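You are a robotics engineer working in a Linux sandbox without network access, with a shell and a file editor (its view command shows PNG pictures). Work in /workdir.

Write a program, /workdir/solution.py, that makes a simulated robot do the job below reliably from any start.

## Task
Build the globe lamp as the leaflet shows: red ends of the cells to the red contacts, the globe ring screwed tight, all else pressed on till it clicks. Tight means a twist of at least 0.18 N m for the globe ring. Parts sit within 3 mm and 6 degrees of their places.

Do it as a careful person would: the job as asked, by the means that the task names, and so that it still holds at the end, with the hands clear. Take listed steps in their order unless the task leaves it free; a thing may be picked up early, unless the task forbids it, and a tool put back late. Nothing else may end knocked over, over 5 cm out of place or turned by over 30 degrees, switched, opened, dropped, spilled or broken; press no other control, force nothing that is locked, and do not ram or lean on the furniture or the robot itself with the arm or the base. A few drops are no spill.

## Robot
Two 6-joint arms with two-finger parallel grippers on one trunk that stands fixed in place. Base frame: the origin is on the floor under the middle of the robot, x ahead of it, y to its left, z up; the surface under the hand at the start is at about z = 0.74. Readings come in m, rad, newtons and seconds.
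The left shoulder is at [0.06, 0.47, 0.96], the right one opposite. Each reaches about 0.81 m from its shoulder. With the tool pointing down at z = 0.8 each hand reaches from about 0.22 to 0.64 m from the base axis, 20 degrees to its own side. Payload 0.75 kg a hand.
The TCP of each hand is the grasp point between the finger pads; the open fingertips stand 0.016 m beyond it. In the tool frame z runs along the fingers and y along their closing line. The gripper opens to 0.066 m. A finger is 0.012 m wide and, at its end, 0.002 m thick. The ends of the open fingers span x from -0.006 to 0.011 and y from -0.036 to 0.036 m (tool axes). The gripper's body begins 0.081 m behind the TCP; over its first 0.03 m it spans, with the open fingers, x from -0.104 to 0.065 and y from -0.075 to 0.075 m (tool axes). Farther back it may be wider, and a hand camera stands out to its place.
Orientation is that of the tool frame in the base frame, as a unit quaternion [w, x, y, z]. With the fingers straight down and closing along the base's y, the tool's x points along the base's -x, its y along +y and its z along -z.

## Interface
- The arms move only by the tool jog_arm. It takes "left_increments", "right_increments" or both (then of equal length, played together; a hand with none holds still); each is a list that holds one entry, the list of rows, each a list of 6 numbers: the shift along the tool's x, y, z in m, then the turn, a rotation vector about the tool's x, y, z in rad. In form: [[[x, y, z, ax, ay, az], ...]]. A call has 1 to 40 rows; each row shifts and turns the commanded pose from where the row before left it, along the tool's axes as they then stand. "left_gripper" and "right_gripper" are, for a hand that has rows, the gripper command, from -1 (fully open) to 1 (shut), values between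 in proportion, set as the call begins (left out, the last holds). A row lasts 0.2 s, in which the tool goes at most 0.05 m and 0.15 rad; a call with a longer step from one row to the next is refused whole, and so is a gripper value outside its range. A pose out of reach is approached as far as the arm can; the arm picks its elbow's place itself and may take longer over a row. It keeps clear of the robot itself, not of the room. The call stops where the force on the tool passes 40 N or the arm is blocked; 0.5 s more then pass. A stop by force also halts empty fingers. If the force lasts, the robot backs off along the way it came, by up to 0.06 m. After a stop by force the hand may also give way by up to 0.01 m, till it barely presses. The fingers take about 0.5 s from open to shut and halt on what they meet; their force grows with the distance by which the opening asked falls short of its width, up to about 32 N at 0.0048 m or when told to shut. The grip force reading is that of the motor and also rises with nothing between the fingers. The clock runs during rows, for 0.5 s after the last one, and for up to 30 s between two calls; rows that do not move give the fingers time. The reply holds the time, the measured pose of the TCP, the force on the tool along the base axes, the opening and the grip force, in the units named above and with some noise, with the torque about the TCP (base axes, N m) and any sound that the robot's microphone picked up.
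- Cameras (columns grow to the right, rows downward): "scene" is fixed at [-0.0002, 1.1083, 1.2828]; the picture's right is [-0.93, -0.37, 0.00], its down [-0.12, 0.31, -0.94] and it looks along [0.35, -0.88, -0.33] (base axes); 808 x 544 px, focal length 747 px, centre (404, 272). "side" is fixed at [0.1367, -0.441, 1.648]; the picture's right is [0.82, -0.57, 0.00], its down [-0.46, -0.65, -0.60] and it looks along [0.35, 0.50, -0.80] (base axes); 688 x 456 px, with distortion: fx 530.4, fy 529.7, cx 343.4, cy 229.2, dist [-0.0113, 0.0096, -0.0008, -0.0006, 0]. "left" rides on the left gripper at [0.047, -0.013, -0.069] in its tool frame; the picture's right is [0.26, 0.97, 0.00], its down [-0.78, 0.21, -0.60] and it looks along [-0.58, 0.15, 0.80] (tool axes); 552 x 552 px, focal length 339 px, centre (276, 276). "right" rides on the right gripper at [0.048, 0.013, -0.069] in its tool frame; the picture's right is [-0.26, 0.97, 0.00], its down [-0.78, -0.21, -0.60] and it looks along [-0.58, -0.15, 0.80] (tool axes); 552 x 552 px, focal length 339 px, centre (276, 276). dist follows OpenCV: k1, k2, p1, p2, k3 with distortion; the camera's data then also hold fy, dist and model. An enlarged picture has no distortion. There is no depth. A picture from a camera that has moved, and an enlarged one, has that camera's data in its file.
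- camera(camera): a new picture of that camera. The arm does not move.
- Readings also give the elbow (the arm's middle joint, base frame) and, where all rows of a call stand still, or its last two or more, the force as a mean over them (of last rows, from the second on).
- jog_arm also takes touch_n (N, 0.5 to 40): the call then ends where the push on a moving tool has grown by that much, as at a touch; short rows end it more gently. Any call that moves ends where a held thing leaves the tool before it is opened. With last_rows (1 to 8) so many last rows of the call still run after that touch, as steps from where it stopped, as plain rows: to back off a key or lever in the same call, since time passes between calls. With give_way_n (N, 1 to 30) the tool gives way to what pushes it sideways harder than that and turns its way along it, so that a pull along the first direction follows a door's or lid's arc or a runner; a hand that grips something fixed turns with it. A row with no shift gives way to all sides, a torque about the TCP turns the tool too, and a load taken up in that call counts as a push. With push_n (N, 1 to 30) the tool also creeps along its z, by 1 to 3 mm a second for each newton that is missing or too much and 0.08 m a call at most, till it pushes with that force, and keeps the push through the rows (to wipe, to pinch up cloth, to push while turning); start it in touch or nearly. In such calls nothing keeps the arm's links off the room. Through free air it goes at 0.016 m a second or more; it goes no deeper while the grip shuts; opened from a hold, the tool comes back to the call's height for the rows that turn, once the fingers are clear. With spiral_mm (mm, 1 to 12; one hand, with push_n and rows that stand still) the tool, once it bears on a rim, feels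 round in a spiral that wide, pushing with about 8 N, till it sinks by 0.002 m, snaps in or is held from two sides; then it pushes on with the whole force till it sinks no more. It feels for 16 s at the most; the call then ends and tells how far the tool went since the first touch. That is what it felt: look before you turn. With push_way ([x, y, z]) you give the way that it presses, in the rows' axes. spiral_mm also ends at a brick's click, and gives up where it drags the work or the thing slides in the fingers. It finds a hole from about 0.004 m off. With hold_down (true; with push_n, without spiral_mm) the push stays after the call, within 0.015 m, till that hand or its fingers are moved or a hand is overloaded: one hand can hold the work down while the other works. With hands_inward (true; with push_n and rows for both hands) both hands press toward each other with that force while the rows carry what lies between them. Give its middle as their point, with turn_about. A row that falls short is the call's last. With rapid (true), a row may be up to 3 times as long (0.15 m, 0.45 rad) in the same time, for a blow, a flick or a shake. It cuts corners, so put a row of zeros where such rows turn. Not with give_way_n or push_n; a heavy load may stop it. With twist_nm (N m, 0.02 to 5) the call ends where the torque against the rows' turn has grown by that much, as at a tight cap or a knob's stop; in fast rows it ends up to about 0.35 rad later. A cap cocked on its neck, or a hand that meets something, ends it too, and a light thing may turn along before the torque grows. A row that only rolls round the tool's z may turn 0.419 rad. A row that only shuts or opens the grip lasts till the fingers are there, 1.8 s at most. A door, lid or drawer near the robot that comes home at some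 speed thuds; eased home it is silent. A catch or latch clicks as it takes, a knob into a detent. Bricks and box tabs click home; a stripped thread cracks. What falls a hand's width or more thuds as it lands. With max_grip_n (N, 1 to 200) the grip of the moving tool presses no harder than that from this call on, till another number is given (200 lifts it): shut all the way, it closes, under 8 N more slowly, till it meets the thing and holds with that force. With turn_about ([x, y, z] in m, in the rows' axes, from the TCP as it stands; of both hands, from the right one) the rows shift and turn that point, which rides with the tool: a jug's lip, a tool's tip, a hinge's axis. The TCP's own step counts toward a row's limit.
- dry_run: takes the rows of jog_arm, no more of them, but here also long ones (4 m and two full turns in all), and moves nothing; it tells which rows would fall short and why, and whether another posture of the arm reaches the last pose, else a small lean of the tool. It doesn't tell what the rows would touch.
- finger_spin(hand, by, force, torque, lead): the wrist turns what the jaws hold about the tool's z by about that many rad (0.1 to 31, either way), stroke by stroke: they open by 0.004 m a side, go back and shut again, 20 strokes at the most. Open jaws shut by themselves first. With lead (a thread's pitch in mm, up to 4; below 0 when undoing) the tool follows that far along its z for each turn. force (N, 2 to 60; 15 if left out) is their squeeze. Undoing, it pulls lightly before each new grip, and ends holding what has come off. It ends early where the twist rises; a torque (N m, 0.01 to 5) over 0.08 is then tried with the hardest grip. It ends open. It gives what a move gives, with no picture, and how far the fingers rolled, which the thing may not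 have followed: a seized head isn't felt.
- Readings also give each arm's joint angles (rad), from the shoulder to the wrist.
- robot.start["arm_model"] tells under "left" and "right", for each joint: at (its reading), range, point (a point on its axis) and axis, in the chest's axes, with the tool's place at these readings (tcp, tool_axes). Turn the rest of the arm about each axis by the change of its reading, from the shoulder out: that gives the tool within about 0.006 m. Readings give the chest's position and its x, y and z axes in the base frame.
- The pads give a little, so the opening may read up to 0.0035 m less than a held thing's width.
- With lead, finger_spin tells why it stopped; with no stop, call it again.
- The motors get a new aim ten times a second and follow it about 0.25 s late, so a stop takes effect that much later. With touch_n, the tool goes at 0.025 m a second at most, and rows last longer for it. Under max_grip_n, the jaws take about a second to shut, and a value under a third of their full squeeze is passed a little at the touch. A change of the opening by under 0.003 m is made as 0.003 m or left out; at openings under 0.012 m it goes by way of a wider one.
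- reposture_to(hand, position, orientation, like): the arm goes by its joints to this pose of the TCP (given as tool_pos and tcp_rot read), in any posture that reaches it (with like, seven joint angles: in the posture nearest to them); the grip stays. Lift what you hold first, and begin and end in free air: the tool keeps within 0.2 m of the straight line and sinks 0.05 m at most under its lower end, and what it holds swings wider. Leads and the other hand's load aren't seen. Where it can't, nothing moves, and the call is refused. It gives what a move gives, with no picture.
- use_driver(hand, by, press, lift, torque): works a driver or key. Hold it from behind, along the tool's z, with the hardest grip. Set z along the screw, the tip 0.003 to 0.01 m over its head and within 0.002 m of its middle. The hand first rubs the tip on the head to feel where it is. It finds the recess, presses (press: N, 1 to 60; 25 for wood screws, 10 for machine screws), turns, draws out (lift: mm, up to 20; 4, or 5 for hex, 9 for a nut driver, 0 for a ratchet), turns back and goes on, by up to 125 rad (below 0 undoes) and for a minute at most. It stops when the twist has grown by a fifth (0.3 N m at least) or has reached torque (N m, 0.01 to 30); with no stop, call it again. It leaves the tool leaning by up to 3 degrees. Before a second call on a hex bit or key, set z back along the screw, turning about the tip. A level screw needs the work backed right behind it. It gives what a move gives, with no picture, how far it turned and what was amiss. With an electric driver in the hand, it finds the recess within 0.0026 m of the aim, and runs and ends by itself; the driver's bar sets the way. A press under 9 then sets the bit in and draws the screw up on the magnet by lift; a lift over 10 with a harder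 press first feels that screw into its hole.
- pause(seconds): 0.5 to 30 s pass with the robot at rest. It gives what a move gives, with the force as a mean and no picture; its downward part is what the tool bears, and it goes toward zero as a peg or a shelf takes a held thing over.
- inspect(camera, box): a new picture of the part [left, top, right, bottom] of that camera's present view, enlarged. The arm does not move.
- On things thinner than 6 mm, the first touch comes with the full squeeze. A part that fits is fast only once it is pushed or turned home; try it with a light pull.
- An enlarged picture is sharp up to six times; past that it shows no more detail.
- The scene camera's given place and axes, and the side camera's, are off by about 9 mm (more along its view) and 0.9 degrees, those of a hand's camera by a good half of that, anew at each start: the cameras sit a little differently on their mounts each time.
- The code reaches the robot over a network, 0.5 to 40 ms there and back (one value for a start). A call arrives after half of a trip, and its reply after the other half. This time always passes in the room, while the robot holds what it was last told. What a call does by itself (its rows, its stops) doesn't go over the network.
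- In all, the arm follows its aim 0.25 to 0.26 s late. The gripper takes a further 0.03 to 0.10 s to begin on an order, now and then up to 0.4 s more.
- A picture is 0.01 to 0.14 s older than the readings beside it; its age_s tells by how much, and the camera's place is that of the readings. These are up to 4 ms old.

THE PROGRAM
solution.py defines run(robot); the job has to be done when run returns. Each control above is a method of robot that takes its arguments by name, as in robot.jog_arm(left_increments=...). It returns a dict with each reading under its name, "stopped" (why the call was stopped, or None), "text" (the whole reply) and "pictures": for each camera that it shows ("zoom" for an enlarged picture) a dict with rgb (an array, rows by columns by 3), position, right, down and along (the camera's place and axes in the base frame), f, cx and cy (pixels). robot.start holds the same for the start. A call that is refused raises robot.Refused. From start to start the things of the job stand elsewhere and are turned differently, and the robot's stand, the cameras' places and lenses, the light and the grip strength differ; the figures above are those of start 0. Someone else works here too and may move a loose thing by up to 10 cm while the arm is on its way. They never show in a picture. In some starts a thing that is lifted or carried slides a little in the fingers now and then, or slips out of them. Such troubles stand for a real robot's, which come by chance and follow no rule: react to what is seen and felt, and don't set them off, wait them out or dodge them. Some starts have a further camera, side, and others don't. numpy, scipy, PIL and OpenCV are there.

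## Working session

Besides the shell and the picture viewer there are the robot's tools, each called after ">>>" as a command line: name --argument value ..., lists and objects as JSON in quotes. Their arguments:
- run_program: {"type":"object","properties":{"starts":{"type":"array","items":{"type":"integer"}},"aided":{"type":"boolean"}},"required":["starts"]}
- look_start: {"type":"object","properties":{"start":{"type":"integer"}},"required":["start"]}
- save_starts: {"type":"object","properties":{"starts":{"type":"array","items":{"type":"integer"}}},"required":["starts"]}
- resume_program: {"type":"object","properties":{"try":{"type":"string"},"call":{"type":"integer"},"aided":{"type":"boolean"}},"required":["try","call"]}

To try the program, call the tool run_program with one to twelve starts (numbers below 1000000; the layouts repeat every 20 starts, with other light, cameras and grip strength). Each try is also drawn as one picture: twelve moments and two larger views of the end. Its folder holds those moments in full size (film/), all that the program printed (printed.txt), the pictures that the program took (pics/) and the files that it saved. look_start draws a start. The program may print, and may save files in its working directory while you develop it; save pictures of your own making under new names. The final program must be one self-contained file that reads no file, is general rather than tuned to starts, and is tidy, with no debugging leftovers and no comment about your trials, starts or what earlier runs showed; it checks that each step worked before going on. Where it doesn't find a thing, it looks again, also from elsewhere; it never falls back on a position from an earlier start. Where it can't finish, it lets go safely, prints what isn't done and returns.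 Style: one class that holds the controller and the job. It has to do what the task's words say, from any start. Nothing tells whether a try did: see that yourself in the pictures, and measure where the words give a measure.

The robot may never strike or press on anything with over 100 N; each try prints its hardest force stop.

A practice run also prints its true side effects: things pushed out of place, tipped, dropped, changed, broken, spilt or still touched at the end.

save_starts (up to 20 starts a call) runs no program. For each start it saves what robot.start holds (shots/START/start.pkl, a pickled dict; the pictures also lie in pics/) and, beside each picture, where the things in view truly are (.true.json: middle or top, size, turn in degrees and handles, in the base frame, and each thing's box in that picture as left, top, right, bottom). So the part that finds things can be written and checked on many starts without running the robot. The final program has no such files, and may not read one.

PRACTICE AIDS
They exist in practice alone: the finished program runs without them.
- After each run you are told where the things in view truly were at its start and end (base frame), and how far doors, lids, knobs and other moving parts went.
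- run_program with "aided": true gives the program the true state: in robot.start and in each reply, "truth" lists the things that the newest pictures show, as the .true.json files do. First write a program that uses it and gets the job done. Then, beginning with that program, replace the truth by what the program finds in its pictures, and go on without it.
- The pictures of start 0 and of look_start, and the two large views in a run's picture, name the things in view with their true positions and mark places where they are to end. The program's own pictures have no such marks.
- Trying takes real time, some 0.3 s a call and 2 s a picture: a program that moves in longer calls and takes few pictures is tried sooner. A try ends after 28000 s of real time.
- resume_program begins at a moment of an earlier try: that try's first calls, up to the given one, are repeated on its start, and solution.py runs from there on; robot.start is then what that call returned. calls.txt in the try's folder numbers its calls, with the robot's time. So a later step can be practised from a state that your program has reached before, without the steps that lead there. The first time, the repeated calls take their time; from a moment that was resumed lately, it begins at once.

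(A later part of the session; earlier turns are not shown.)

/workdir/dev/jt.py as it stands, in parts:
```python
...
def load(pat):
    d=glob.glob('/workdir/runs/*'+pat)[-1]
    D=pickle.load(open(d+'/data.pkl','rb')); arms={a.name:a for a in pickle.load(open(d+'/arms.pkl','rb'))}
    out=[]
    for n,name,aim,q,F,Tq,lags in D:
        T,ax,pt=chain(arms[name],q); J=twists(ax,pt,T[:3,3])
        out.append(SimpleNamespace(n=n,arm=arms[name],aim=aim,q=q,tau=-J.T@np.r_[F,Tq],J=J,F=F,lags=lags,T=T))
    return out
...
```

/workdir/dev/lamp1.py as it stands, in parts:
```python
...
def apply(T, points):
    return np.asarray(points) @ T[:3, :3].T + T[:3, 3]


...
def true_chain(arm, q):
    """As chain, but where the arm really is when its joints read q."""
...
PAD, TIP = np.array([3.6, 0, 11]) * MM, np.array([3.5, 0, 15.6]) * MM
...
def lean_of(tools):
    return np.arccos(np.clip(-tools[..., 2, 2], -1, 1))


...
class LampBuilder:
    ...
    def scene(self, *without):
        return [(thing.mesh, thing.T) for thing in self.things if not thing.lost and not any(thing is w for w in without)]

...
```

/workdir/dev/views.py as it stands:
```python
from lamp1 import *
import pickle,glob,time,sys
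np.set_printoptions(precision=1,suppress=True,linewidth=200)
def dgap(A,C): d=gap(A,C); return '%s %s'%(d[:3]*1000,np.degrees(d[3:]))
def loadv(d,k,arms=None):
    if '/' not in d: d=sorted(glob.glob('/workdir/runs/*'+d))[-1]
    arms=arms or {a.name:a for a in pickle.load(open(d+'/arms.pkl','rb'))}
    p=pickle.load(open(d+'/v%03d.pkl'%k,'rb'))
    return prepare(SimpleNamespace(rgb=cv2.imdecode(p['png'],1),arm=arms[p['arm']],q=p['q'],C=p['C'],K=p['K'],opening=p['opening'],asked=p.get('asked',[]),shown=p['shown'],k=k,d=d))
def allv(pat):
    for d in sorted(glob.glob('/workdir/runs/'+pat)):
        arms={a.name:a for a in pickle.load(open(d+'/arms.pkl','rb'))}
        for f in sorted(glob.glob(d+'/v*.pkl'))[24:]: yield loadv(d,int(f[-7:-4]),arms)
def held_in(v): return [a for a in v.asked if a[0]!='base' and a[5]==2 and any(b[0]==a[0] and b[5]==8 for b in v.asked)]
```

```bash
cd /workdir/dev; cat > t17.py <<'EOF'
from views import *
import json
S=pickle.load(open('../runs/029_start33/state198.pkl','rb')); arm=S['arms'][1]
for lim in (1.182,1.222):
 for z in (0.745,0.76):
  best=(0,)
  for q3 in np.arange(0.4,1.4,0.01):
    for q5 in np.arange(-0.1,0.8,0.02):
        T=true_chain(arm,np.array([0.6,lim,q3,0,q5,0]))[0]; p=apply(T,TIP)
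        if p[2]<z: best=max(best,(np.hypot(*(p-arm.shoulder)[:2]),q3,q5,np.degrees(lean_of(T))))
  print(lim,z,np.round(best,3).tolist())
for n in range(20):
    th={}
    for f in glob.glob('../shots/%d/pics/*.true.json'%n):
        J=json.load(open(f))
        for t in (J if isinstance(J,list) else J.get('things',J)):
            th[t['name']+str(t['middle'])]=t
    far=[(min(np.hypot(t['middle'][0]-0.06,t['middle'][1]-y) for y in (0.47,-0.47)),t['name'],t['middle']) for t in th.values() if 'leaf' not in t['name']]
    print(n,[(round(float(d),3),k,m[:2]) for d,k,m in sorted(far)[::-1] if d>0.66])
EOF
python3 t17.py
```

```text
1.182 0.745 [0.735, 0.97, -0.06, 60.058]
1.182 0.76 [0.744, 0.91, 0.0, 60.049]
1.222 0.745 [0.744, 0.91, -0.08, 62.346]
1.222 0.76 [0.753, 0.86, -0.04, 62.912]Traceback (most recent call last):
  File "/workdir/dev/t17.py", line 17, in <module>
    th[t['name']+str(t['middle'])]=t
                     ~^^^^^^^^^^
KeyError: 'middle'
```

```bash
cd /workdir/dev; cat t12.py; ls ../shots; python3 -c "
import json,glob
print(str(json.load(open(glob.glob('../shots/13/pics/*scene.true.json')[0])))[:500])"
```

```text
from exp import *
import lay, sys
np.set_printoptions(precision=2)
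def world(S):
    out=[]
    for t in lay.things(S):
        k={**NAMES,'wooden ring':'wooden ring','lamp leaflet':'leaflet'}.get(t['name']); T=flat(*t['centre'][:2],np.radians(t['yaw']))
        if k=='cell': out.append(SimpleNamespace(kind='cell rest',mesh=SHAPES['cell rest'],T=T)); T=T@pose((0,0,0.017),Y*np.pi/2)
        if k=='stick': T=T@pose((0,0,0.0162),Y*np.radians(100.6)); T=pose(-T[:3,2]*(1,1,0)*0.021)@T
        if k=='leaflet': T=T@pose((0,-0.0965,0))
        if k: out.append(SimpleNamespace(kind=k,mesh=SHAPES[k],T=T))
    return out
if __name__=='__main__':
  for S in map(int,sys.argv[1:]):
    st=pickle.load(open(f'/workdir/shots/{S}/start.pkl','rb')); arms=LampBuilder(SimpleNamespace(start=st)).arms
    things=world(S); room=lambda x:room_in([(t.mesh,t.T) for t in things if t is not x]); P=lambda k:[t for t in things if t.kind==k][0]
    base=P('base'); t0=time.time(); m,stay=base_move(arms,base,[t for t in things if t.kind in PARTS and PARTS[t.kind].seats],room)
    out=['base %.1f/%.1f'%(m.cost,stay)]
    if m.cost<stay: out[0]+=' %s l%.0f (%.2f %.2f %.0f)->(%.2f %.2f %.0f)'%(m.arm.name[0],np.degrees(lean_of(m.tool)),*base.T[:2,3],np.degrees(heading(base.T)),*m.goal[:2,3],np.degrees(heading(m.goal))); base.T=m.goal
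    t1=time.time()
    for kind,k in (('cell',0),('cell',1),('cover',0),('stick',0),('globe',0),('ring',0),('hat',0)):
        t=P(kind); o=kind
        for _ in range(4):
            m=next_move(arms,t,base.T@PARTS[kind].seats[k],room(t))
            if m.cost==np.inf: o+=' NONE'; break
            o+=' %s%.1f w%.0f l%.0f>%.0f'%(m.arm.name[0].upper(),m.cost,m.width*1000,np.degrees(lean_of(m.tool)),np.degrees(lean_of(m.goal@m.held))); t.T=m.goal
            if m.final: break
        things=[x for x in things if x is not t]; base.mesh=joined(base.mesh,t.mesh,PARTS[kind].seats[k]); out.append(o)
    print(S,'%.0fs+%.0fs'%(t1-t0,time.time()-t1),' | '.join(out),flush=True)
0
1
10
11
12
13
14
15
16
17
18
19
2
3
4
5
6
7
8
9
{'time_s': 0.0, 'things': [{'name': 'lamp base', 'centre': [0.546, 0.041, 0.761], 'size': [0.18, 0.084, 0.042], 'yaw': -98.0, 'tilt': 0, 'foot_top_z': [0.74, 0.782], 'box': [289, 317, 413, 398]}, {'name': 'lamp globe', 'centre': [0.639, 0.365, 0.78], 'size': [0.049, 0.049, 0.08], 'yaw': 78.0, 'tilt': 0, 'foot_top_z': [0.74, 0.82], 'box': [95, 402, 153, 495]}, {'name': 'lamp cell', 'centre': [0.394, -0.151, 0.757], 'size': [0.065, 0.018, 0.018], 'yaw': -68.0, 'tilt': 11, 'foot_top_z': [0.746, 0.7
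```

```bash
cd /workdir; ls; ls dev src; ls runs | tail -20; cat dev/build.sh; wc -l src/*
```

```text
dev
pics
runs
shots
solution.py
src
start0
dev:
__pycache__
a.jpg
a.png
b.jpg
b.png
ba.py
ba2.py
brief.sh
build.sh
cache
cal_all.py
exp.py
f_base.py
f_rest.py
fitk.py
harness.py
jl.py
job1.py
jt.py
jt2.py
jt3.py
jt4.py
kin.py
lamp0.py
lamp1.py
lay.py
m_left0.jpg
m_left1.jpg
m_right0.jpg
m_right1.jpg
m_scene0.jpg
m_scene1.jpg
m_side0.jpg
m_side1.jpg
mont.py
o1.txt
o16.txt
o2.txt
om.py
p1.py
p2.py
p3.py
p4.py
r1.py
seg.sh
sfm.py
shapefit.py
sol_dev.py
stiff.py
sub.py
t1.py
t10.py
t11.py
t12.py
t13.py
t14.py
t15.py
t16.py
t17.py
t2.py
t3.py
t4.py
t5.py
t6.py
t7.py
t8.py
t9.py
tri.py
tri2.py
util.py
views.py
vis.py

src:
a_geom.py
b_calib.py
c_mesh.py
d_parts.py
e_plan.py
f_find.py
g_job.py
t_ctl0.py
t_ctl1.py
022_start25
022_start26
022_start27
022_start28
022_start29
023_start28
024_start28
025_start28
026_start30
026_start31
026_start32
026_start33
027_start31
028_start31
029_start33
029_start34
029_start35
029_start36
029_start40
029_start44
cd /workdir && cat src/a_geom.py src/b_calib.py src/c_mesh.py src/d_parts.py src/e_plan.py src/f_find.py src/g_job.py > dev/lamp1.py
  203 src/a_geom.py
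  169 src/b_calib.py
  222 src/c_mesh.py
   94 src/d_parts.py
  317 src/e_plan.py
  139 src/f_find.py
  588 src/g_job.py
   96 src/t_ctl0.py
  173 src/t_ctl1.py
 2001 total
```

```bash
cd /workdir; cat src/g_job.py
```

```text
# ---------------------------------------------------------------- the controller and the job

# Where the left hand looks over the table (the right one mirrors it): x, y, z, then yaw, lean and its way in degrees.
SURVEY = [(0.27, 0.50, 1.00, 0, 0, 0), (0.40, 0.42, 0.95, 70, 15, -90), (0.46, 0.42, 0.91, -100, 20, 60),
          (0.50, 0.32, 0.98, -10, 5, 180), (0.28, 0.30, 0.90, 20, 18, 160), (0.45, 0.22, 0.89, -140, 25, -20),
          (0.27, 0.15, 1.02, 0, 8, 150), (0.46, 0.12, 0.97, 0, 8, -60), (0.36, 0.08, 0.89, 60, 22, -110),
          (0.29, 0.00, 0.95, -50, 0, 0), (0.49, 0.02, 0.90, -110, 33, -45), (0.36, 0.03, 0.90, -10, 15, 10)]
LAGS = np.array([(-3, -26, -8, -4, -3, -3), (1.5, 10, 4, 0, 2, 3)]) * 0.001
STIFFNESS = np.array([43, 200, 300, 10.4, 37, 10.4])
LEAST_MOVE = np.array([0.6, 1.5, 1.5, 1.5, 1.5, 4]) * 0.001
ORIGIN = np.zeros(3)
GOOD_MATCH = 0.45
LIGHT_PUSH, STEADY_PUSH, FIRM_PUSH = 14, 19, 34
SEAT_SHIFTS = [pose(np.array([x, y, 0]) * 2 * MM) for x, y in ((0, 0), (1, 0), (0, 1), (-1, 0), (0, -1))]
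TIGHT_TWIST, AMPLE_TWIST, WRIST_ROLL = 0.21, 0.28, 2.65


class Trouble(Exception):
    """A step went wrong, and has to be tried anew."""


def new_thing(kind, T=None):
    return SimpleNamespace(kind=kind, mesh=SHAPES[kind], T=T, lost=T is None)


def survey_poses(arm):
    return [downward((x, y * arm.side, z), *np.radians([yaw * arm.side, lean, towards * arm.side]))
            for x, y, z, yaw, lean, towards in SURVEY]


class LampBuilder:
    def __init__(self, robot):
        self.robot, self.reply = robot, robot.start
        self.arms = [self.new_arm("left", 1), self.new_arm("right", -1)]
        self.things, self.base, self.base_spot = [], new_thing("base"), None
        self.clicked, self.running_twists = False, []

    # ------------------------------------------------------------ readings

    def new_arm(self, name, side):
        start = self.robot.start
        model = start["arm_model"][name]
        chest = pose(start["chest position"], np.transpose(start["chest axes"]))
        arm = SimpleNamespace(name=name, side=side, at=np.take(model["at"], JOINTS),
                              range=np.take(model["range"], JOINTS, 0), errors=np.zeros(len(ERROR_SPREAD)),
                              axes=unit(np.take(model["axis"], JOINTS, 0)) @ chest[:3, :3].T,
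                              points=apply(chest, np.take(model["point"], JOINTS, 0)),
                              tool_at=chest @ pose(model["tcp"], np.transpose(model["tool_axes"])),
                              lags=LAGS.copy(), load=None)
        arm.shoulder, arm.aim = arm.points[1], arm.at.copy()
        arm.hand_length = np.linalg.norm(arm.tool_at[:3, 3] - arm.points[4])
        arm.mount = inv(arm.tool_at) @ self.read_camera(start["pictures"][name])
        return arm

    @staticmethod
    def read_camera(picture):
        return pose(picture["position"], np.transpose([picture[k] for k in ("right", "down", "along")]))

    def reading(self, arm, name):
        return np.array(self.reply[f"{arm.name}_{name}"])

    def joints(self, arm):
        """The joint angles that best agree with the rounded readings of joints and tool."""
        q = self.reading(arm, "joint angles")[JOINTS]
        read = pose(self.reading(arm, "tool_pos"), Rotation.from_quat(np.roll(self.reading(arm, "tcp_rot"), -1)).as_matrix())
        T, axes, points = chain(arm, q)
        weight = np.repeat([4.0, 0.5], 3)
        J = twists(axes, points, T[:3, 3]) * weight[:, None]
        return q + np.linalg.solve(J.T @ J + np.eye(6), J.T @ (gap(read, T) * weight))

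    def tool(self, arm):
        return true_chain(arm, self.joints(arm))[0]

    def twist(self, arm):
        """The torque against a turn about the tool's z."""
        return -self.reading(arm, "ft_torque") @ chain(arm, self.joints(arm))[0][:3, 2]

    # ------------------------------------------------------------ moving

    def send(self, arm, aims, **options):
        """Sends motor aims as rows of tool increments; tells whether they all ran."""
        way = [arm.aim]
        for aim in aims:
            step = gap(chain(arm, aim)[0], chain(arm, way[-1])[0])
            count = int(max(np.linalg.norm(step[:3]) / 0.046, np.linalg.norm(step[3:]) / 0.14)) + 1
            way += list(np.linspace(way[-1], aim, count + 1)[1:])
        poses = [chain(arm, q)[0] for q in way]
        steps = [inv(a) @ b for a, b in zip(poses, poses[1:])]
        rows = [np.r_[step[:3, 3], rotvec(step)].tolist() for step in steps]
        for first in range(0, len(rows), 40):
            self.reply = self.robot.jog_arm(**{arm.name + "_increments": [rows[first:first + 40]]}, **options)
            self.clicked |= "snap" in str(self.reply.get("heard"))
            arm.aim = self.joints(arm) if self.reply["stopped"] else way[min(first + 40, len(rows))]
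            if arm.load and ("left the tool" in self.reply["text"] or self.reading(arm, "opening") < arm.width - 6 * MM):
                self.lose(self.unload(arm), "slipped out of the fingers")
            if self.reply["stopped"]:
                return False
        return True

    def follow(self, arm, path, free=True):
        """Takes the joints along a path, leading each by the lag at which friction lets it go.
        Where the hand ends in free air, it learns those lags."""
        q = self.joints(arm)
        lag, aims, way, turned = arm.aim - q, [], np.zeros(6), q
        for point in path:
            moving = np.abs(point - q) > LEAST_MOVE
            turned = np.where(moving & (np.sign(point - q) != way), q, turned)
            way = np.where(moving, np.sign(point - q), way)
            edge = np.where(way > 0, arm.lags[1], arm.lags[0])
            if aims:
                lag = np.where(moving, edge, lag)
            else:
                lag = np.where(moving & ((edge - lag) * way > 0), edge, lag)
                aims.append(q + lag - moving * way * LEAST_MOVE)
            q = np.where(moving, point, q)
            aims.append(q + lag)
        if not self.send(arm, aims) and free:
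            raise Trouble(self.reply["stopped"])
        after = self.joints(arm)
        for j in np.flatnonzero(way * free):
            side = int(way[j] > 0)
            surprise = arm.aim[j] - after[j] - arm.lags[side, j]
            stuck = (after - turned)[j] / (q - turned)[j] < 0.3
            common = surprise - np.clip(surprise, -0.004, 0.004)
            arm.lags[:, j] += 0.8 * common * (not stuck)
            arm.lags[side, j] += 0.8 * surprise if stuck else 0.35 * (surprise - common)
        middle, half = arm.lags.mean(0), np.diff(LAGS, axis=0)[0] / 2
        arm.lags = middle + np.outer((-1, 1), np.clip(np.diff(arm.lags, axis=0)[0] / 2, 0.4 * half, 1.5 * half + 0.003))

    def glide(self, arm, T, step, free=True):
        self.follow(arm, line(arm, self.joints(arm), T, step), free)

    def settle(self, arm, T, point, within, tries):
        """Nudges the joints till a point of the tool is within so many mm of where T puts it."""
        within = np.array([within, within, 1.5, 18, 18, 18]) * 0.001
        for _ in range(tries):
            q = self.joints(arm)
            now, axes, points = true_chain(arm, q)
            miss = gap(T @ pose(point), now @ pose(point)) / within
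            if np.abs(miss).max() < 1:
                return
            if np.abs(miss * within)[:3].max() > 0.015:
                raise Trouble("the hand didn't get to its place")
            J = twists(axes, points, apply(now, point)) / within[:, None]
            used, step = np.zeros(6, bool), np.zeros(6)
            while np.abs(miss - J @ step).max() > 0.45 and not used.all():
                gain = (J.T @ (miss - J @ step)) ** 2 / (J ** 2).sum(0) * (1, 0.5, 0.7, 1, 1, 1)
                used[np.where(used, -1, gain).argmax()] = True
                step[used] = np.linalg.lstsq(J[:, used], miss, rcond=None)[0]
            self.follow(arm, [np.clip(q + step, *joint_limits(arm))])

    def clearance(self, arm, tools):
        """How far the hand and its load would stay above everything at each tool pose."""
        points = [fingers_at(self.reading(arm, "opening")), BODY_POINTS]
        if arm.load:
            points.append(apply(inv(arm.held), box_of(arm.load.mesh, 0.014)))
        return headroom(self.room(arm.load)[10], placed(tools, np.vstack(points)))

    def cross(self, arm, T):
        """Goes up, over everything, and down to T."""
        path, now = [self.joints(arm)], self.tool(arm)
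        way = np.array([true_chain(arm, q)[0] for q in path + line(arm, path[0], T, 0.015)])
        top = (way[:, 2, 3] - self.clearance(arm, way)).max() + 0.018
        if not arm.load and np.linalg.norm((T - now)[:2, 3]) > 0.05:
            top = max(top, TABLE + 0.115)
        for stop in (raised(now, max(top - now[2, 3], 0)), raised(T, max(top - T[2, 3], 0)), T):
            if np.abs(gap(stop, true_chain(arm, path[-1])[0])).max() > 0.002:
                path += line(arm, path[-1], stop, 0.028 if arm.load else 0.04)
        self.follow(arm, path[1:] or path)

    def park(self, arm):
        T = survey_poses(arm)[0]
        if np.abs(gap(T, self.tool(arm))[:3]).max() > 0.03:
            self.cross(arm, T)

    def travel(self, arm, T):
        for other in self.arms:
            if other is not arm:
                self.park(other)
        self.cross(arm, T)

    def grip(self, arm, opening):
        self.send(arm, [arm.aim], **{arm.name + "_gripper": float(np.clip(1 - 2 * opening / FULL_OPENING, -1, 1))})

    def bear(self, arm, T, point, force, depth, entry=np.inf):
        """Takes a point of the tool step by step down the vertical through where T puts it, till it bears with a
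        force, something clicks, or it is a depth beyond. Above an entry height it doesn't push firmly.
        Gives the height at which it ends."""
        lags, heights = arm.lags.copy(), [np.inf]
        try:
            for _ in range(45):
                now, axes, points = true_chain(arm, self.joints(arm))
                height, push = apply(now - T, point)[2], self.reading(arm, "ft_force")[2]
                missing = (force if height < entry else min(force, STEADY_PUSH)) - push
                heights.append(height)
                if self.clicked or missing < 1 or height < -depth:
                    break
                if height < 0 or (heights[-2] - height < 0.7 * MM and push > 4):
                    self.settle(arm, raised(T, height), point, 0.7, 1)
                    lead = -twists(axes, points, apply(now, point))[2] * min(missing, 4) / STIFFNESS
                    arm.lags = arm.lags + lead
                    if not self.send(arm, [arm.aim + lead / 2, arm.aim + lead]):
                        break
                elif 18 * MM < height < heights[1] - 8 * MM:
                    self.glide(arm, raised(T, 12 * MM), 0.004)
                else:
                    self.settle(arm, raised(T, height - 2.5 * MM), point, 0.5, 1)
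                    self.settle(arm, raised(T, apply(self.tool(arm) - T, point)[2]), point, 1.1, 2)
        finally:
            arm.lags = lags
        return heights[-1]

    def relax(self, arm):
        self.send(arm, np.linspace(arm.aim, self.joints(arm) + arm.lags.mean(0), 4)[1:])

    # ------------------------------------------------------------ seeing

    def scene(self, *without):
        return [(thing.mesh, thing.T) for thing in self.things if not thing.lost and not any(thing is w for w in without)]

    def room(self, without=None):
        return room_in(self.scene(without, *[arm.load for arm in self.arms]))

    @staticmethod
    def lose(thing, reason):
        thing.lost = True
        raise Trouble(f"the {thing.kind} {reason}")

    def look(self, arm):
        picture = self.robot.camera(camera=arm.name)["pictures"][arm.name]
        q, f = solve_joints(arm, self.read_camera(picture) @ inv(arm.mount), self.joints(arm), chain), picture["f"]
        return SimpleNamespace(rgb=np.array(picture["rgb"]), arm=arm, q=q, C=camera_model(arm, q)[0],
                               K=np.array([[f, 0, picture["cx"] - 0.5], [0, f, picture["cy"] - 0.5], [0, 0, 1]]),
                               opening=self.reading(arm, "opening"))

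    def see(self, arm):
        """A new view. It also tells how the hand's load now sits in the fingers."""
        view, thing = prepare(self.look(arm)), arm.load
        if thing and not thing.lost:
            tool = true_chain(arm, view.q)[0]
            thing.T = tool @ inv(arm.held)
            (T, quality), (slid, better) = (
                match([view], thing, free_to([shift, 0.3, shift], [1, turn, 1], tool[:3, :3]), self.scene(thing), search)
                for shift, turn, search in ((2, 4, 2), (8, 15, 8)))
            if max(quality, better) < GOOD_MATCH / 2:
                self.lose(thing, "is not seen in the fingers")
            if max(quality, better - 0.1) > GOOD_MATCH:
                thing.T = slid if better - 0.1 > quality else T
            arm.held = inv(thing.T) @ tool
            view.free &= clear_of(view, [(thing.mesh, thing.T)])
        return view

    def refit(self, thing, views, search=6):
        """Makes sure that a resting thing is where it is thought to be, and notes its exact pose."""
        tilt = 1.0 if lying(thing.T) else 0.1
        T, quality = match(views, thing, free_to([search, search, 0.4], [tilt, tilt, search]), self.scene(thing), search)
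        if quality < GOOD_MATCH:
            self.lose(thing, "is not where it was")
        thing.T = loop_turned(views, T) if thing.kind == "hat" else T

    def spot(self, thing, views):
        """Looks for a thing all over the views."""
        rests = list(PARTS[thing.kind].rests)
        if thing.T is not None and thing is not self.base:
            rests.append(raised(rests[0], 24 * MM))
        T, quality = locate(views, thing, rests, self.scene(thing))
        if quality > GOOD_MATCH:
            thing.T = loop_turned(nearest_views(views, T[:3, 3]), T) if thing.kind == "hat" else T
            thing.lost = False
            if thing.kind == "cell" and abs(T[2, 3] - rests[1][2, 3]) < 3 * MM:
                self.things.append(new_thing("cell rest", flat(*T[:2, 3], np.arctan2(T[1, 2], T[0, 2]))))

    def find(self, thing):
        """Looks for a lost thing from ever more places, beginning near where it last was."""
        last = (0.45, 0, TABLE) if thing.T is None else thing.T[:3, 3]
        places = [(arm, T) for arm in self.arms for T in survey_poses(arm)]
        places.sort(key=lambda place: np.linalg.norm((apply(place[1], (-0.06, 0, 0.2)) - last)[:2]))
        views = []
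        for first, end in ((0, 3), (3, 8), (8, len(places))):
            for arm, T in sorted(places[first:end], key=lambda place: place[0].side):
                self.travel(arm, raised(T, max(0.04 - self.clearance(arm, T), 0.04)))
                views.append(self.see(arm))
            self.spot(thing, views)
            if not thing.lost:
                return
        raise Trouble(f"the {thing.kind} is nowhere to be seen")

    def survey(self):
        """Looks over the table with both hands, learns the arms' errors, and finds what lies there."""
        views = []
        for arm in self.arms:
            arm.errors = np.zeros(len(ERROR_SPREAD))
            for T in survey_poses(arm):
                self.travel(arm, T)
                views.append(self.look(arm))
            arm.table_colour = table_colour(views[-len(SURVEY):])
        if not calibrate(self.arms, views) < 0.8 * MM:
            raise Trouble("the pictures of the table don't agree")
        views = [prepare(view) for view in views]
        score, motion = sweep([halved(view) for view in views], leaflet_probes(), np.radians(np.arange(-150, -30, 2)), [])
        if score > GOOD_MATCH:
            self.things.append(new_thing("leaflet", motion @ lies()))
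        self.things += [self.base, *map(new_thing, ("cover", "globe", "hat", "cell", "cell", "ring", "stick"))]
        stand = new_thing("wooden ring")
        for thing in self.things + [stand]:
            if thing.lost:
                self.spot(thing, views)
        if not stand.lost:
            self.things.append(stand)
        return True

    # ------------------------------------------------------------ handling

    def pick(self, thing, move):
        """Takes a thing up, unless a close look shows that the grip has to be planned anew."""
        arm, planned, back = move.arm, thing.T, look_back(thing, move.tool)
        self.grip(arm, FULL_OPENING)
        self.travel(arm, backed(move.tool, back))
        self.refit(thing, [self.see(arm)])
        if (np.abs(gap(thing.T, planned)) > np.repeat([0.008, 0.15], 3)).any():
            return
        self.glide(arm, backed(thing.T @ inv(planned) @ move.tool, back - 0.012), 0.012)
        self.refit(thing, [self.see(arm)], 2)
        tool = thing.T @ inv(planned) @ move.tool
        self.grip(arm, opening_for(move.width))
        self.glide(arm, tool, 0.009)
        self.settle(arm, tool, PAD, 1, 4)
        self.grip(arm, 0)
        if not -5 * MM < self.reading(arm, "opening") - move.width < 3 * MM:
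            self.grip(arm, opening_for(move.width))
            self.glide(arm, backed(tool, back), 0.012)
            self.lose(thing, "was missed")
        off = inv(self.tool(arm)) @ tool
        arm.held = move.held @ inv(pose(off[:3, 3] * (1, 0, 1), rotvec(off) * Y))
        arm.load, arm.width, arm.bare_lags, arm.origin = thing, move.width, arm.lags.copy(), thing.T
        self.glide(arm, raised(self.tool(arm), 0.03), 0.01)
        self.see(arm)

    @staticmethod
    def unload(arm):
        thing, arm.load, arm.lags = arm.load, None, arm.bare_lags
        return thing

    def release(self, arm):
        """Lets the load go where it is, and draws the hand clear of it."""
        thing = self.unload(arm)
        self.grip(arm, letting_go(arm.width))
        self.glide(arm, backed(self.tool(arm), look_back(thing, self.tool(arm))), 0.01)
        self.grip(arm, FULL_OPENING)

    def set_down(self, arm, goal):
        thing = arm.load
        self.travel(arm, raised(goal @ arm.held, 0.02))
        self.see(arm)
        arm.lags = arm.bare_lags
        self.glide(arm, raised(goal @ arm.held, -MM), 0.005, free=False)
        self.relax(arm)
        thing.T = goal
        self.release(arm)
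        self.refit(thing, [self.see(arm)])

    def look_past(self, arm, search):
        """Checks the base's pose in a new view, unless the load hides too much of it; tells whether it could."""
        view = self.see(arm)
        in_sight = arm.load.kind != "cover" and len(outline(view, self.base.mesh, self.base.T, [])[0]) > 140
        if in_sight:
            self.refit(self.base, [view], search)
        return in_sight

    def look_around(self, arm):
        """Checks the base's pose from both sides, with the camera turned down where it looks level."""
        over, views = self.tool(arm), []
        for side in (1, -1):
            self.travel(arm, raised(over @ pose(Y * 0.065 * side, Y * 0.55 * (over[2, 0] < -0.7)), 0.03))
            views.append(self.see(arm))
        self.refit(self.base, views)

    def offer(self, arm, seat, entry):
        """Lets the load down on a seat of the base, and pushes it home once it is below an entry height.
        Gives how far above the seat it ends."""
        spec = PARTS[arm.load.kind]
        self.glide(arm, raised(self.base.T @ seat @ arm.held, max(spec.gate + 4 * MM, 0.02)), 0.007)
        self.look_past(arm, 2)
        tool, middle = self.base.T @ seat @ arm.held, inv(arm.held)[:3, 3]
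        self.glide(arm, raised(tool, spec.gate + 2 * MM), 0.005)
        self.settle(arm, raised(tool, spec.gate + MM), middle, 0.5, 8)
        self.clicked = False
        height = self.bear(arm, tool, middle, FIRM_PUSH if spec.press else LIGHT_PUSH, 2.5 * MM, entry)
        self.relax(arm)
        return height

    def insert(self, arm, goal):
        """Brings the load to its seat, pushes it home and lets it go."""
        thing, spec, base = arm.load, PARTS[arm.load.kind], self.base
        seat, hover = inv(base.T) @ goal, top_of(base) + 0.015 - apply(goal, thing.mesh.points)[:, 2].min()
        self.travel(arm, raised(goal @ arm.held, hover))
        if not self.look_past(arm, 6):
            self.look_around(arm)
        self.glide(arm, raised(base.T @ seat @ arm.held, hover), 0.015)
        heights = []
        for shift in SEAT_SHIFTS:
            heights.append(self.offer(arm, shift @ seat, spec.proud))
            if self.clicked or heights[-1] < spec.proud:
                break
        else:
            self.offer(arm, SEAT_SHIFTS[np.argmin(heights)] @ seat, np.inf)
        thing.T = base.T @ seat
        if not self.clicked:
            self.see(arm)
            miss = gap(thing.T, base.T @ seat)
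            if miss[2] > spec.proud or np.hypot(*miss[:2]) > 4 * MM:
                self.glide(arm, raised(self.tool(arm), spec.gate + 0.01 - miss[2]), 0.004, free=False)
                raise Trouble(f"the {thing.kind} doesn't enter its seat")
        self.release(arm)
        if spec.press and not self.clicked:
            self.press(thing)
        self.confirm(arm, thing, seat)

    def press(self, thing):
        """Presses a part home with the fingertips."""
        point, way, opening, _, _ = PARTS[thing.kind].press
        tools = leaning_tools(closing_axes(way, thing.T), np.radians(np.arange(-24, 25, 8)))
        tools[:, :3, 3] = apply(thing.T, point) - tools[:, :3, :3] @ TIP
        costs = np.array([strain(arm, tools) for arm in self.arms])
        arm, tool = self.arms[costs.min(1).argmin()], tools[costs.min(0).argmin()]
        self.grip(arm, opening)
        self.travel(arm, raised(tool, 0.008))
        self.settle(arm, raised(tool, 0.006), TIP, 1, 4)
        self.bear(arm, tool, TIP, FIRM_PUSH + 3, PARTS[thing.kind].proud + 4 * MM)
        self.relax(arm)
        self.glide(arm, raised(self.tool(arm), 0.04), 0.012)
        self.grip(arm, FULL_OPENING)

    def confirm(self, arm, thing, seat):
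        """Checks that a part is seen in its seat, and that it has clicked if it should."""
        view, spec = self.see(arm), PARTS[thing.kind]
        self.refit(self.base, [view], 3)
        thing.T = self.base.T @ seat
        T, quality = match([view], thing, free_to(3, 4), self.scene(thing), 3)
        seated = quality > GOOD_MATCH and np.linalg.norm(gap(T, thing.T)[:3]) < spec.proud + 1.5 * MM
        if not (seated or self.clicked and quality > GOOD_MATCH / 2):
            self.lose(thing, "is not in its seat")
        if spec.press and not self.clicked:
            raise Trouble(f"the {thing.kind} didn't click")

    # ------------------------------------------------------------ the job

    def loose(self, kind=None):
        return [thing for thing in self.things if thing.kind in PARTS and PARTS[thing.kind].seats and kind in (None, thing.kind)]

    def place_base(self):
        """Brings the base to where the hands can work on it; tells whether it is there."""
        base = self.base
        if self.base_spot is not None and level(base.T) and np.linalg.norm(gap(base.T, self.base_spot)[:3]) < 0.03:
            return True
        move, stay = base_move(self.arms, base, self.loose(), self.room)
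        if any(arm.load is base for arm in self.arms):
            self.set_down(move.arm, move.goal)
        elif move.cost < stay - 1:
            self.pick(base, move)
            return False
        self.base_spot = base.T
        return True

    def mount(self, kind, place=0):
        """Takes the next step of bringing a part to its seat; tells whether it is there."""
        holding = [arm.load for arm in self.arms if arm.load and arm.load.kind == kind]
        if not holding and kind in ("cell", "cover", "stick") and not self.place_base():
            return False
        seat = PARTS[kind].seats[place]
        thing, move = min(((thing, next_move(self.arms, thing, self.base.T @ seat, self.room(thing)))
                           for thing in holding or self.loose(kind)), key=lambda plan: plan[1].cost)
        if move.cost == np.inf:
            self.lose(thing, "is out of the hands' reach")
        if not holding:
            self.pick(thing, move)
        elif not move.final:
            self.set_down(move.arm, move.goal)
        else:
            self.insert(move.arm, move.goal)
            self.things = [other for other in self.things if other is not thing]
            if kind != "ring":
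                self.base.mesh = joined(self.base.mesh, thing.mesh, seat)
            return True
        return False

    def see_ring(self, arm, ring):
        """Notes where the base and the ring on its neck now are; gives the ring's height on the base."""
        view, height = self.see(arm), ring.T[2, 3] - self.base.T[2, 3]
        view.free, free = view.free & clear_of(view, [(ring.mesh, ring.T)]), view.free
        self.refit(self.base, [view], 8)
        view.free, ring.T = free, self.base.T @ on_neck(height / MM)[0]
        ring.T, quality = match([view], ring, free_to([0.3, 0.3, 3], 0.5), self.scene(), 2)
        if quality < GOOD_MATCH:
            raise Trouble("the ring is not seen on the neck")
        return ring.T[2, 3] - self.base.T[2, 3]

    def stroke(self, arm):
        """Turns the gripped ring as far as the wrist goes, steadying the base; tells whether it got tight."""
        self.clicked = False
        self.bear(arm, raised(self.tool(arm), MM), ORIGIN, STEADY_PUSH, 8 * MM)
        q = self.joints(arm)
        angle, roll = WRIST_ROLL + arm.side * q[5], -arm.side * np.eye(6)[5]
        sunk = solve_joints(arm, raised(self.tool(arm), -1.5 * THREAD_PITCH * angle / (2 * np.pi)), q) - q
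        if self.send(arm, np.linspace(arm.aim, arm.aim + roll * angle + sunk, 41)[1:], twist_nm=0.24):
            self.running_twists.append(self.twist(arm))
            return False
        self.bear(arm, raised(self.tool(arm), MM), ORIGIN, STEADY_PUSH, 8 * MM)
        twists = [0, 0]
        while len(twists) < 18 and min(twists[-3:]) < AMPLE_TWIST:
            self.send(arm, [arm.aim + roll * (0.003 if twists[-1] > AMPLE_TWIST else 0.015)])
            twists.append(self.twist(arm) - np.clip(np.median(self.running_twists[:3] or 0.15), 0.1, 0.3))
        return sorted(twists)[-3] > TIGHT_TWIST

    def tighten(self):
        """Screws the ring down stroke by stroke; tells whether it is tight and at the end of its thread."""
        ring = new_thing("ring", self.base.T @ on_neck(34)[0])
        arm = min(self.arms, key=lambda arm: strain(arm, ring_grip(arm, ring.T)))
        wound_back = pose(turn=-Z * WRIST_ROLL)
        self.grip(arm, FULL_OPENING)
        self.travel(arm, raised(ring_grip(arm, ring.T) @ wound_back, 0.095))
        self.see_ring(arm, ring)
        for _ in range(10):
            self.glide(arm, raised(ring_grip(arm, ring.T) @ wound_back, 0.02), 0.03)
            self.see_ring(arm, ring)
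            tool = ring_grip(arm, ring.T) @ wound_back
            self.glide(arm, tool, 0.008)
            self.settle(arm, tool, PAD * Z, 0.6, 6)
            self.grip(arm, 0)
            tight = self.stroke(arm)
            self.relax(arm)
            self.grip(arm, FULL_OPENING)
            self.glide(arm, raised(self.tool(arm), 0.022), 0.01)
            if self.see_ring(arm, ring) < RING_HOME + 1.5 * MM and tight:
                self.glide(arm, raised(self.tool(arm), 0.075), 0.015)
                return True
        return False

    def persist(self, step, *arguments):
        """Repeats a step till it is done, looking anew for whatever went astray; tells whether it got done."""
        troubles = 0
        for _ in range(40):
            try:
                for arm in self.arms:
                    if arm.load and arm.load.lost:
                        self.set_down(arm, arm.origin)
                for thing in self.things:
                    if thing.lost:
                        self.find(thing)
                if step(*arguments):
                    return True
            except (Trouble, self.robot.Refused) as trouble:
                print("Trouble:", trouble)
                troubles += 1
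                if troubles == 7:
                    break
        return False

    def withdraw(self, arm):
        """Puts back whatever the hand still holds, and takes it clear of the work."""
        for _ in range(4):
            try:
                if arm.load:
                    self.set_down(arm, arm.origin)
                self.grip(arm, FULL_OPENING)
                return self.park(arm)
            except (Trouble, self.robot.Refused) as trouble:
                print("Trouble:", trouble)

    def build(self):
        steps = {"finding the parts": (self.survey,), "the first cell": (self.mount, "cell", 0),
                 "the second cell": (self.mount, "cell", 1), "the cell cover": (self.mount, "cover"),
                 "the light stick": (self.mount, "stick"), "the globe": (self.mount, "globe"),
                 "the globe ring": (self.mount, "ring"), "tightening the ring": (self.tighten,),
                 "the hat": (self.mount, "hat")}
        for name, step in list(steps.items()):
            if not self.persist(*step):
                break
            del steps[name]
        for arm in self.arms:
            self.withdraw(arm)
        print("Not done: " + ", ".join(steps) if steps else "The lamp is built.")


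def run(robot):
    LampBuilder(robot).build()
```

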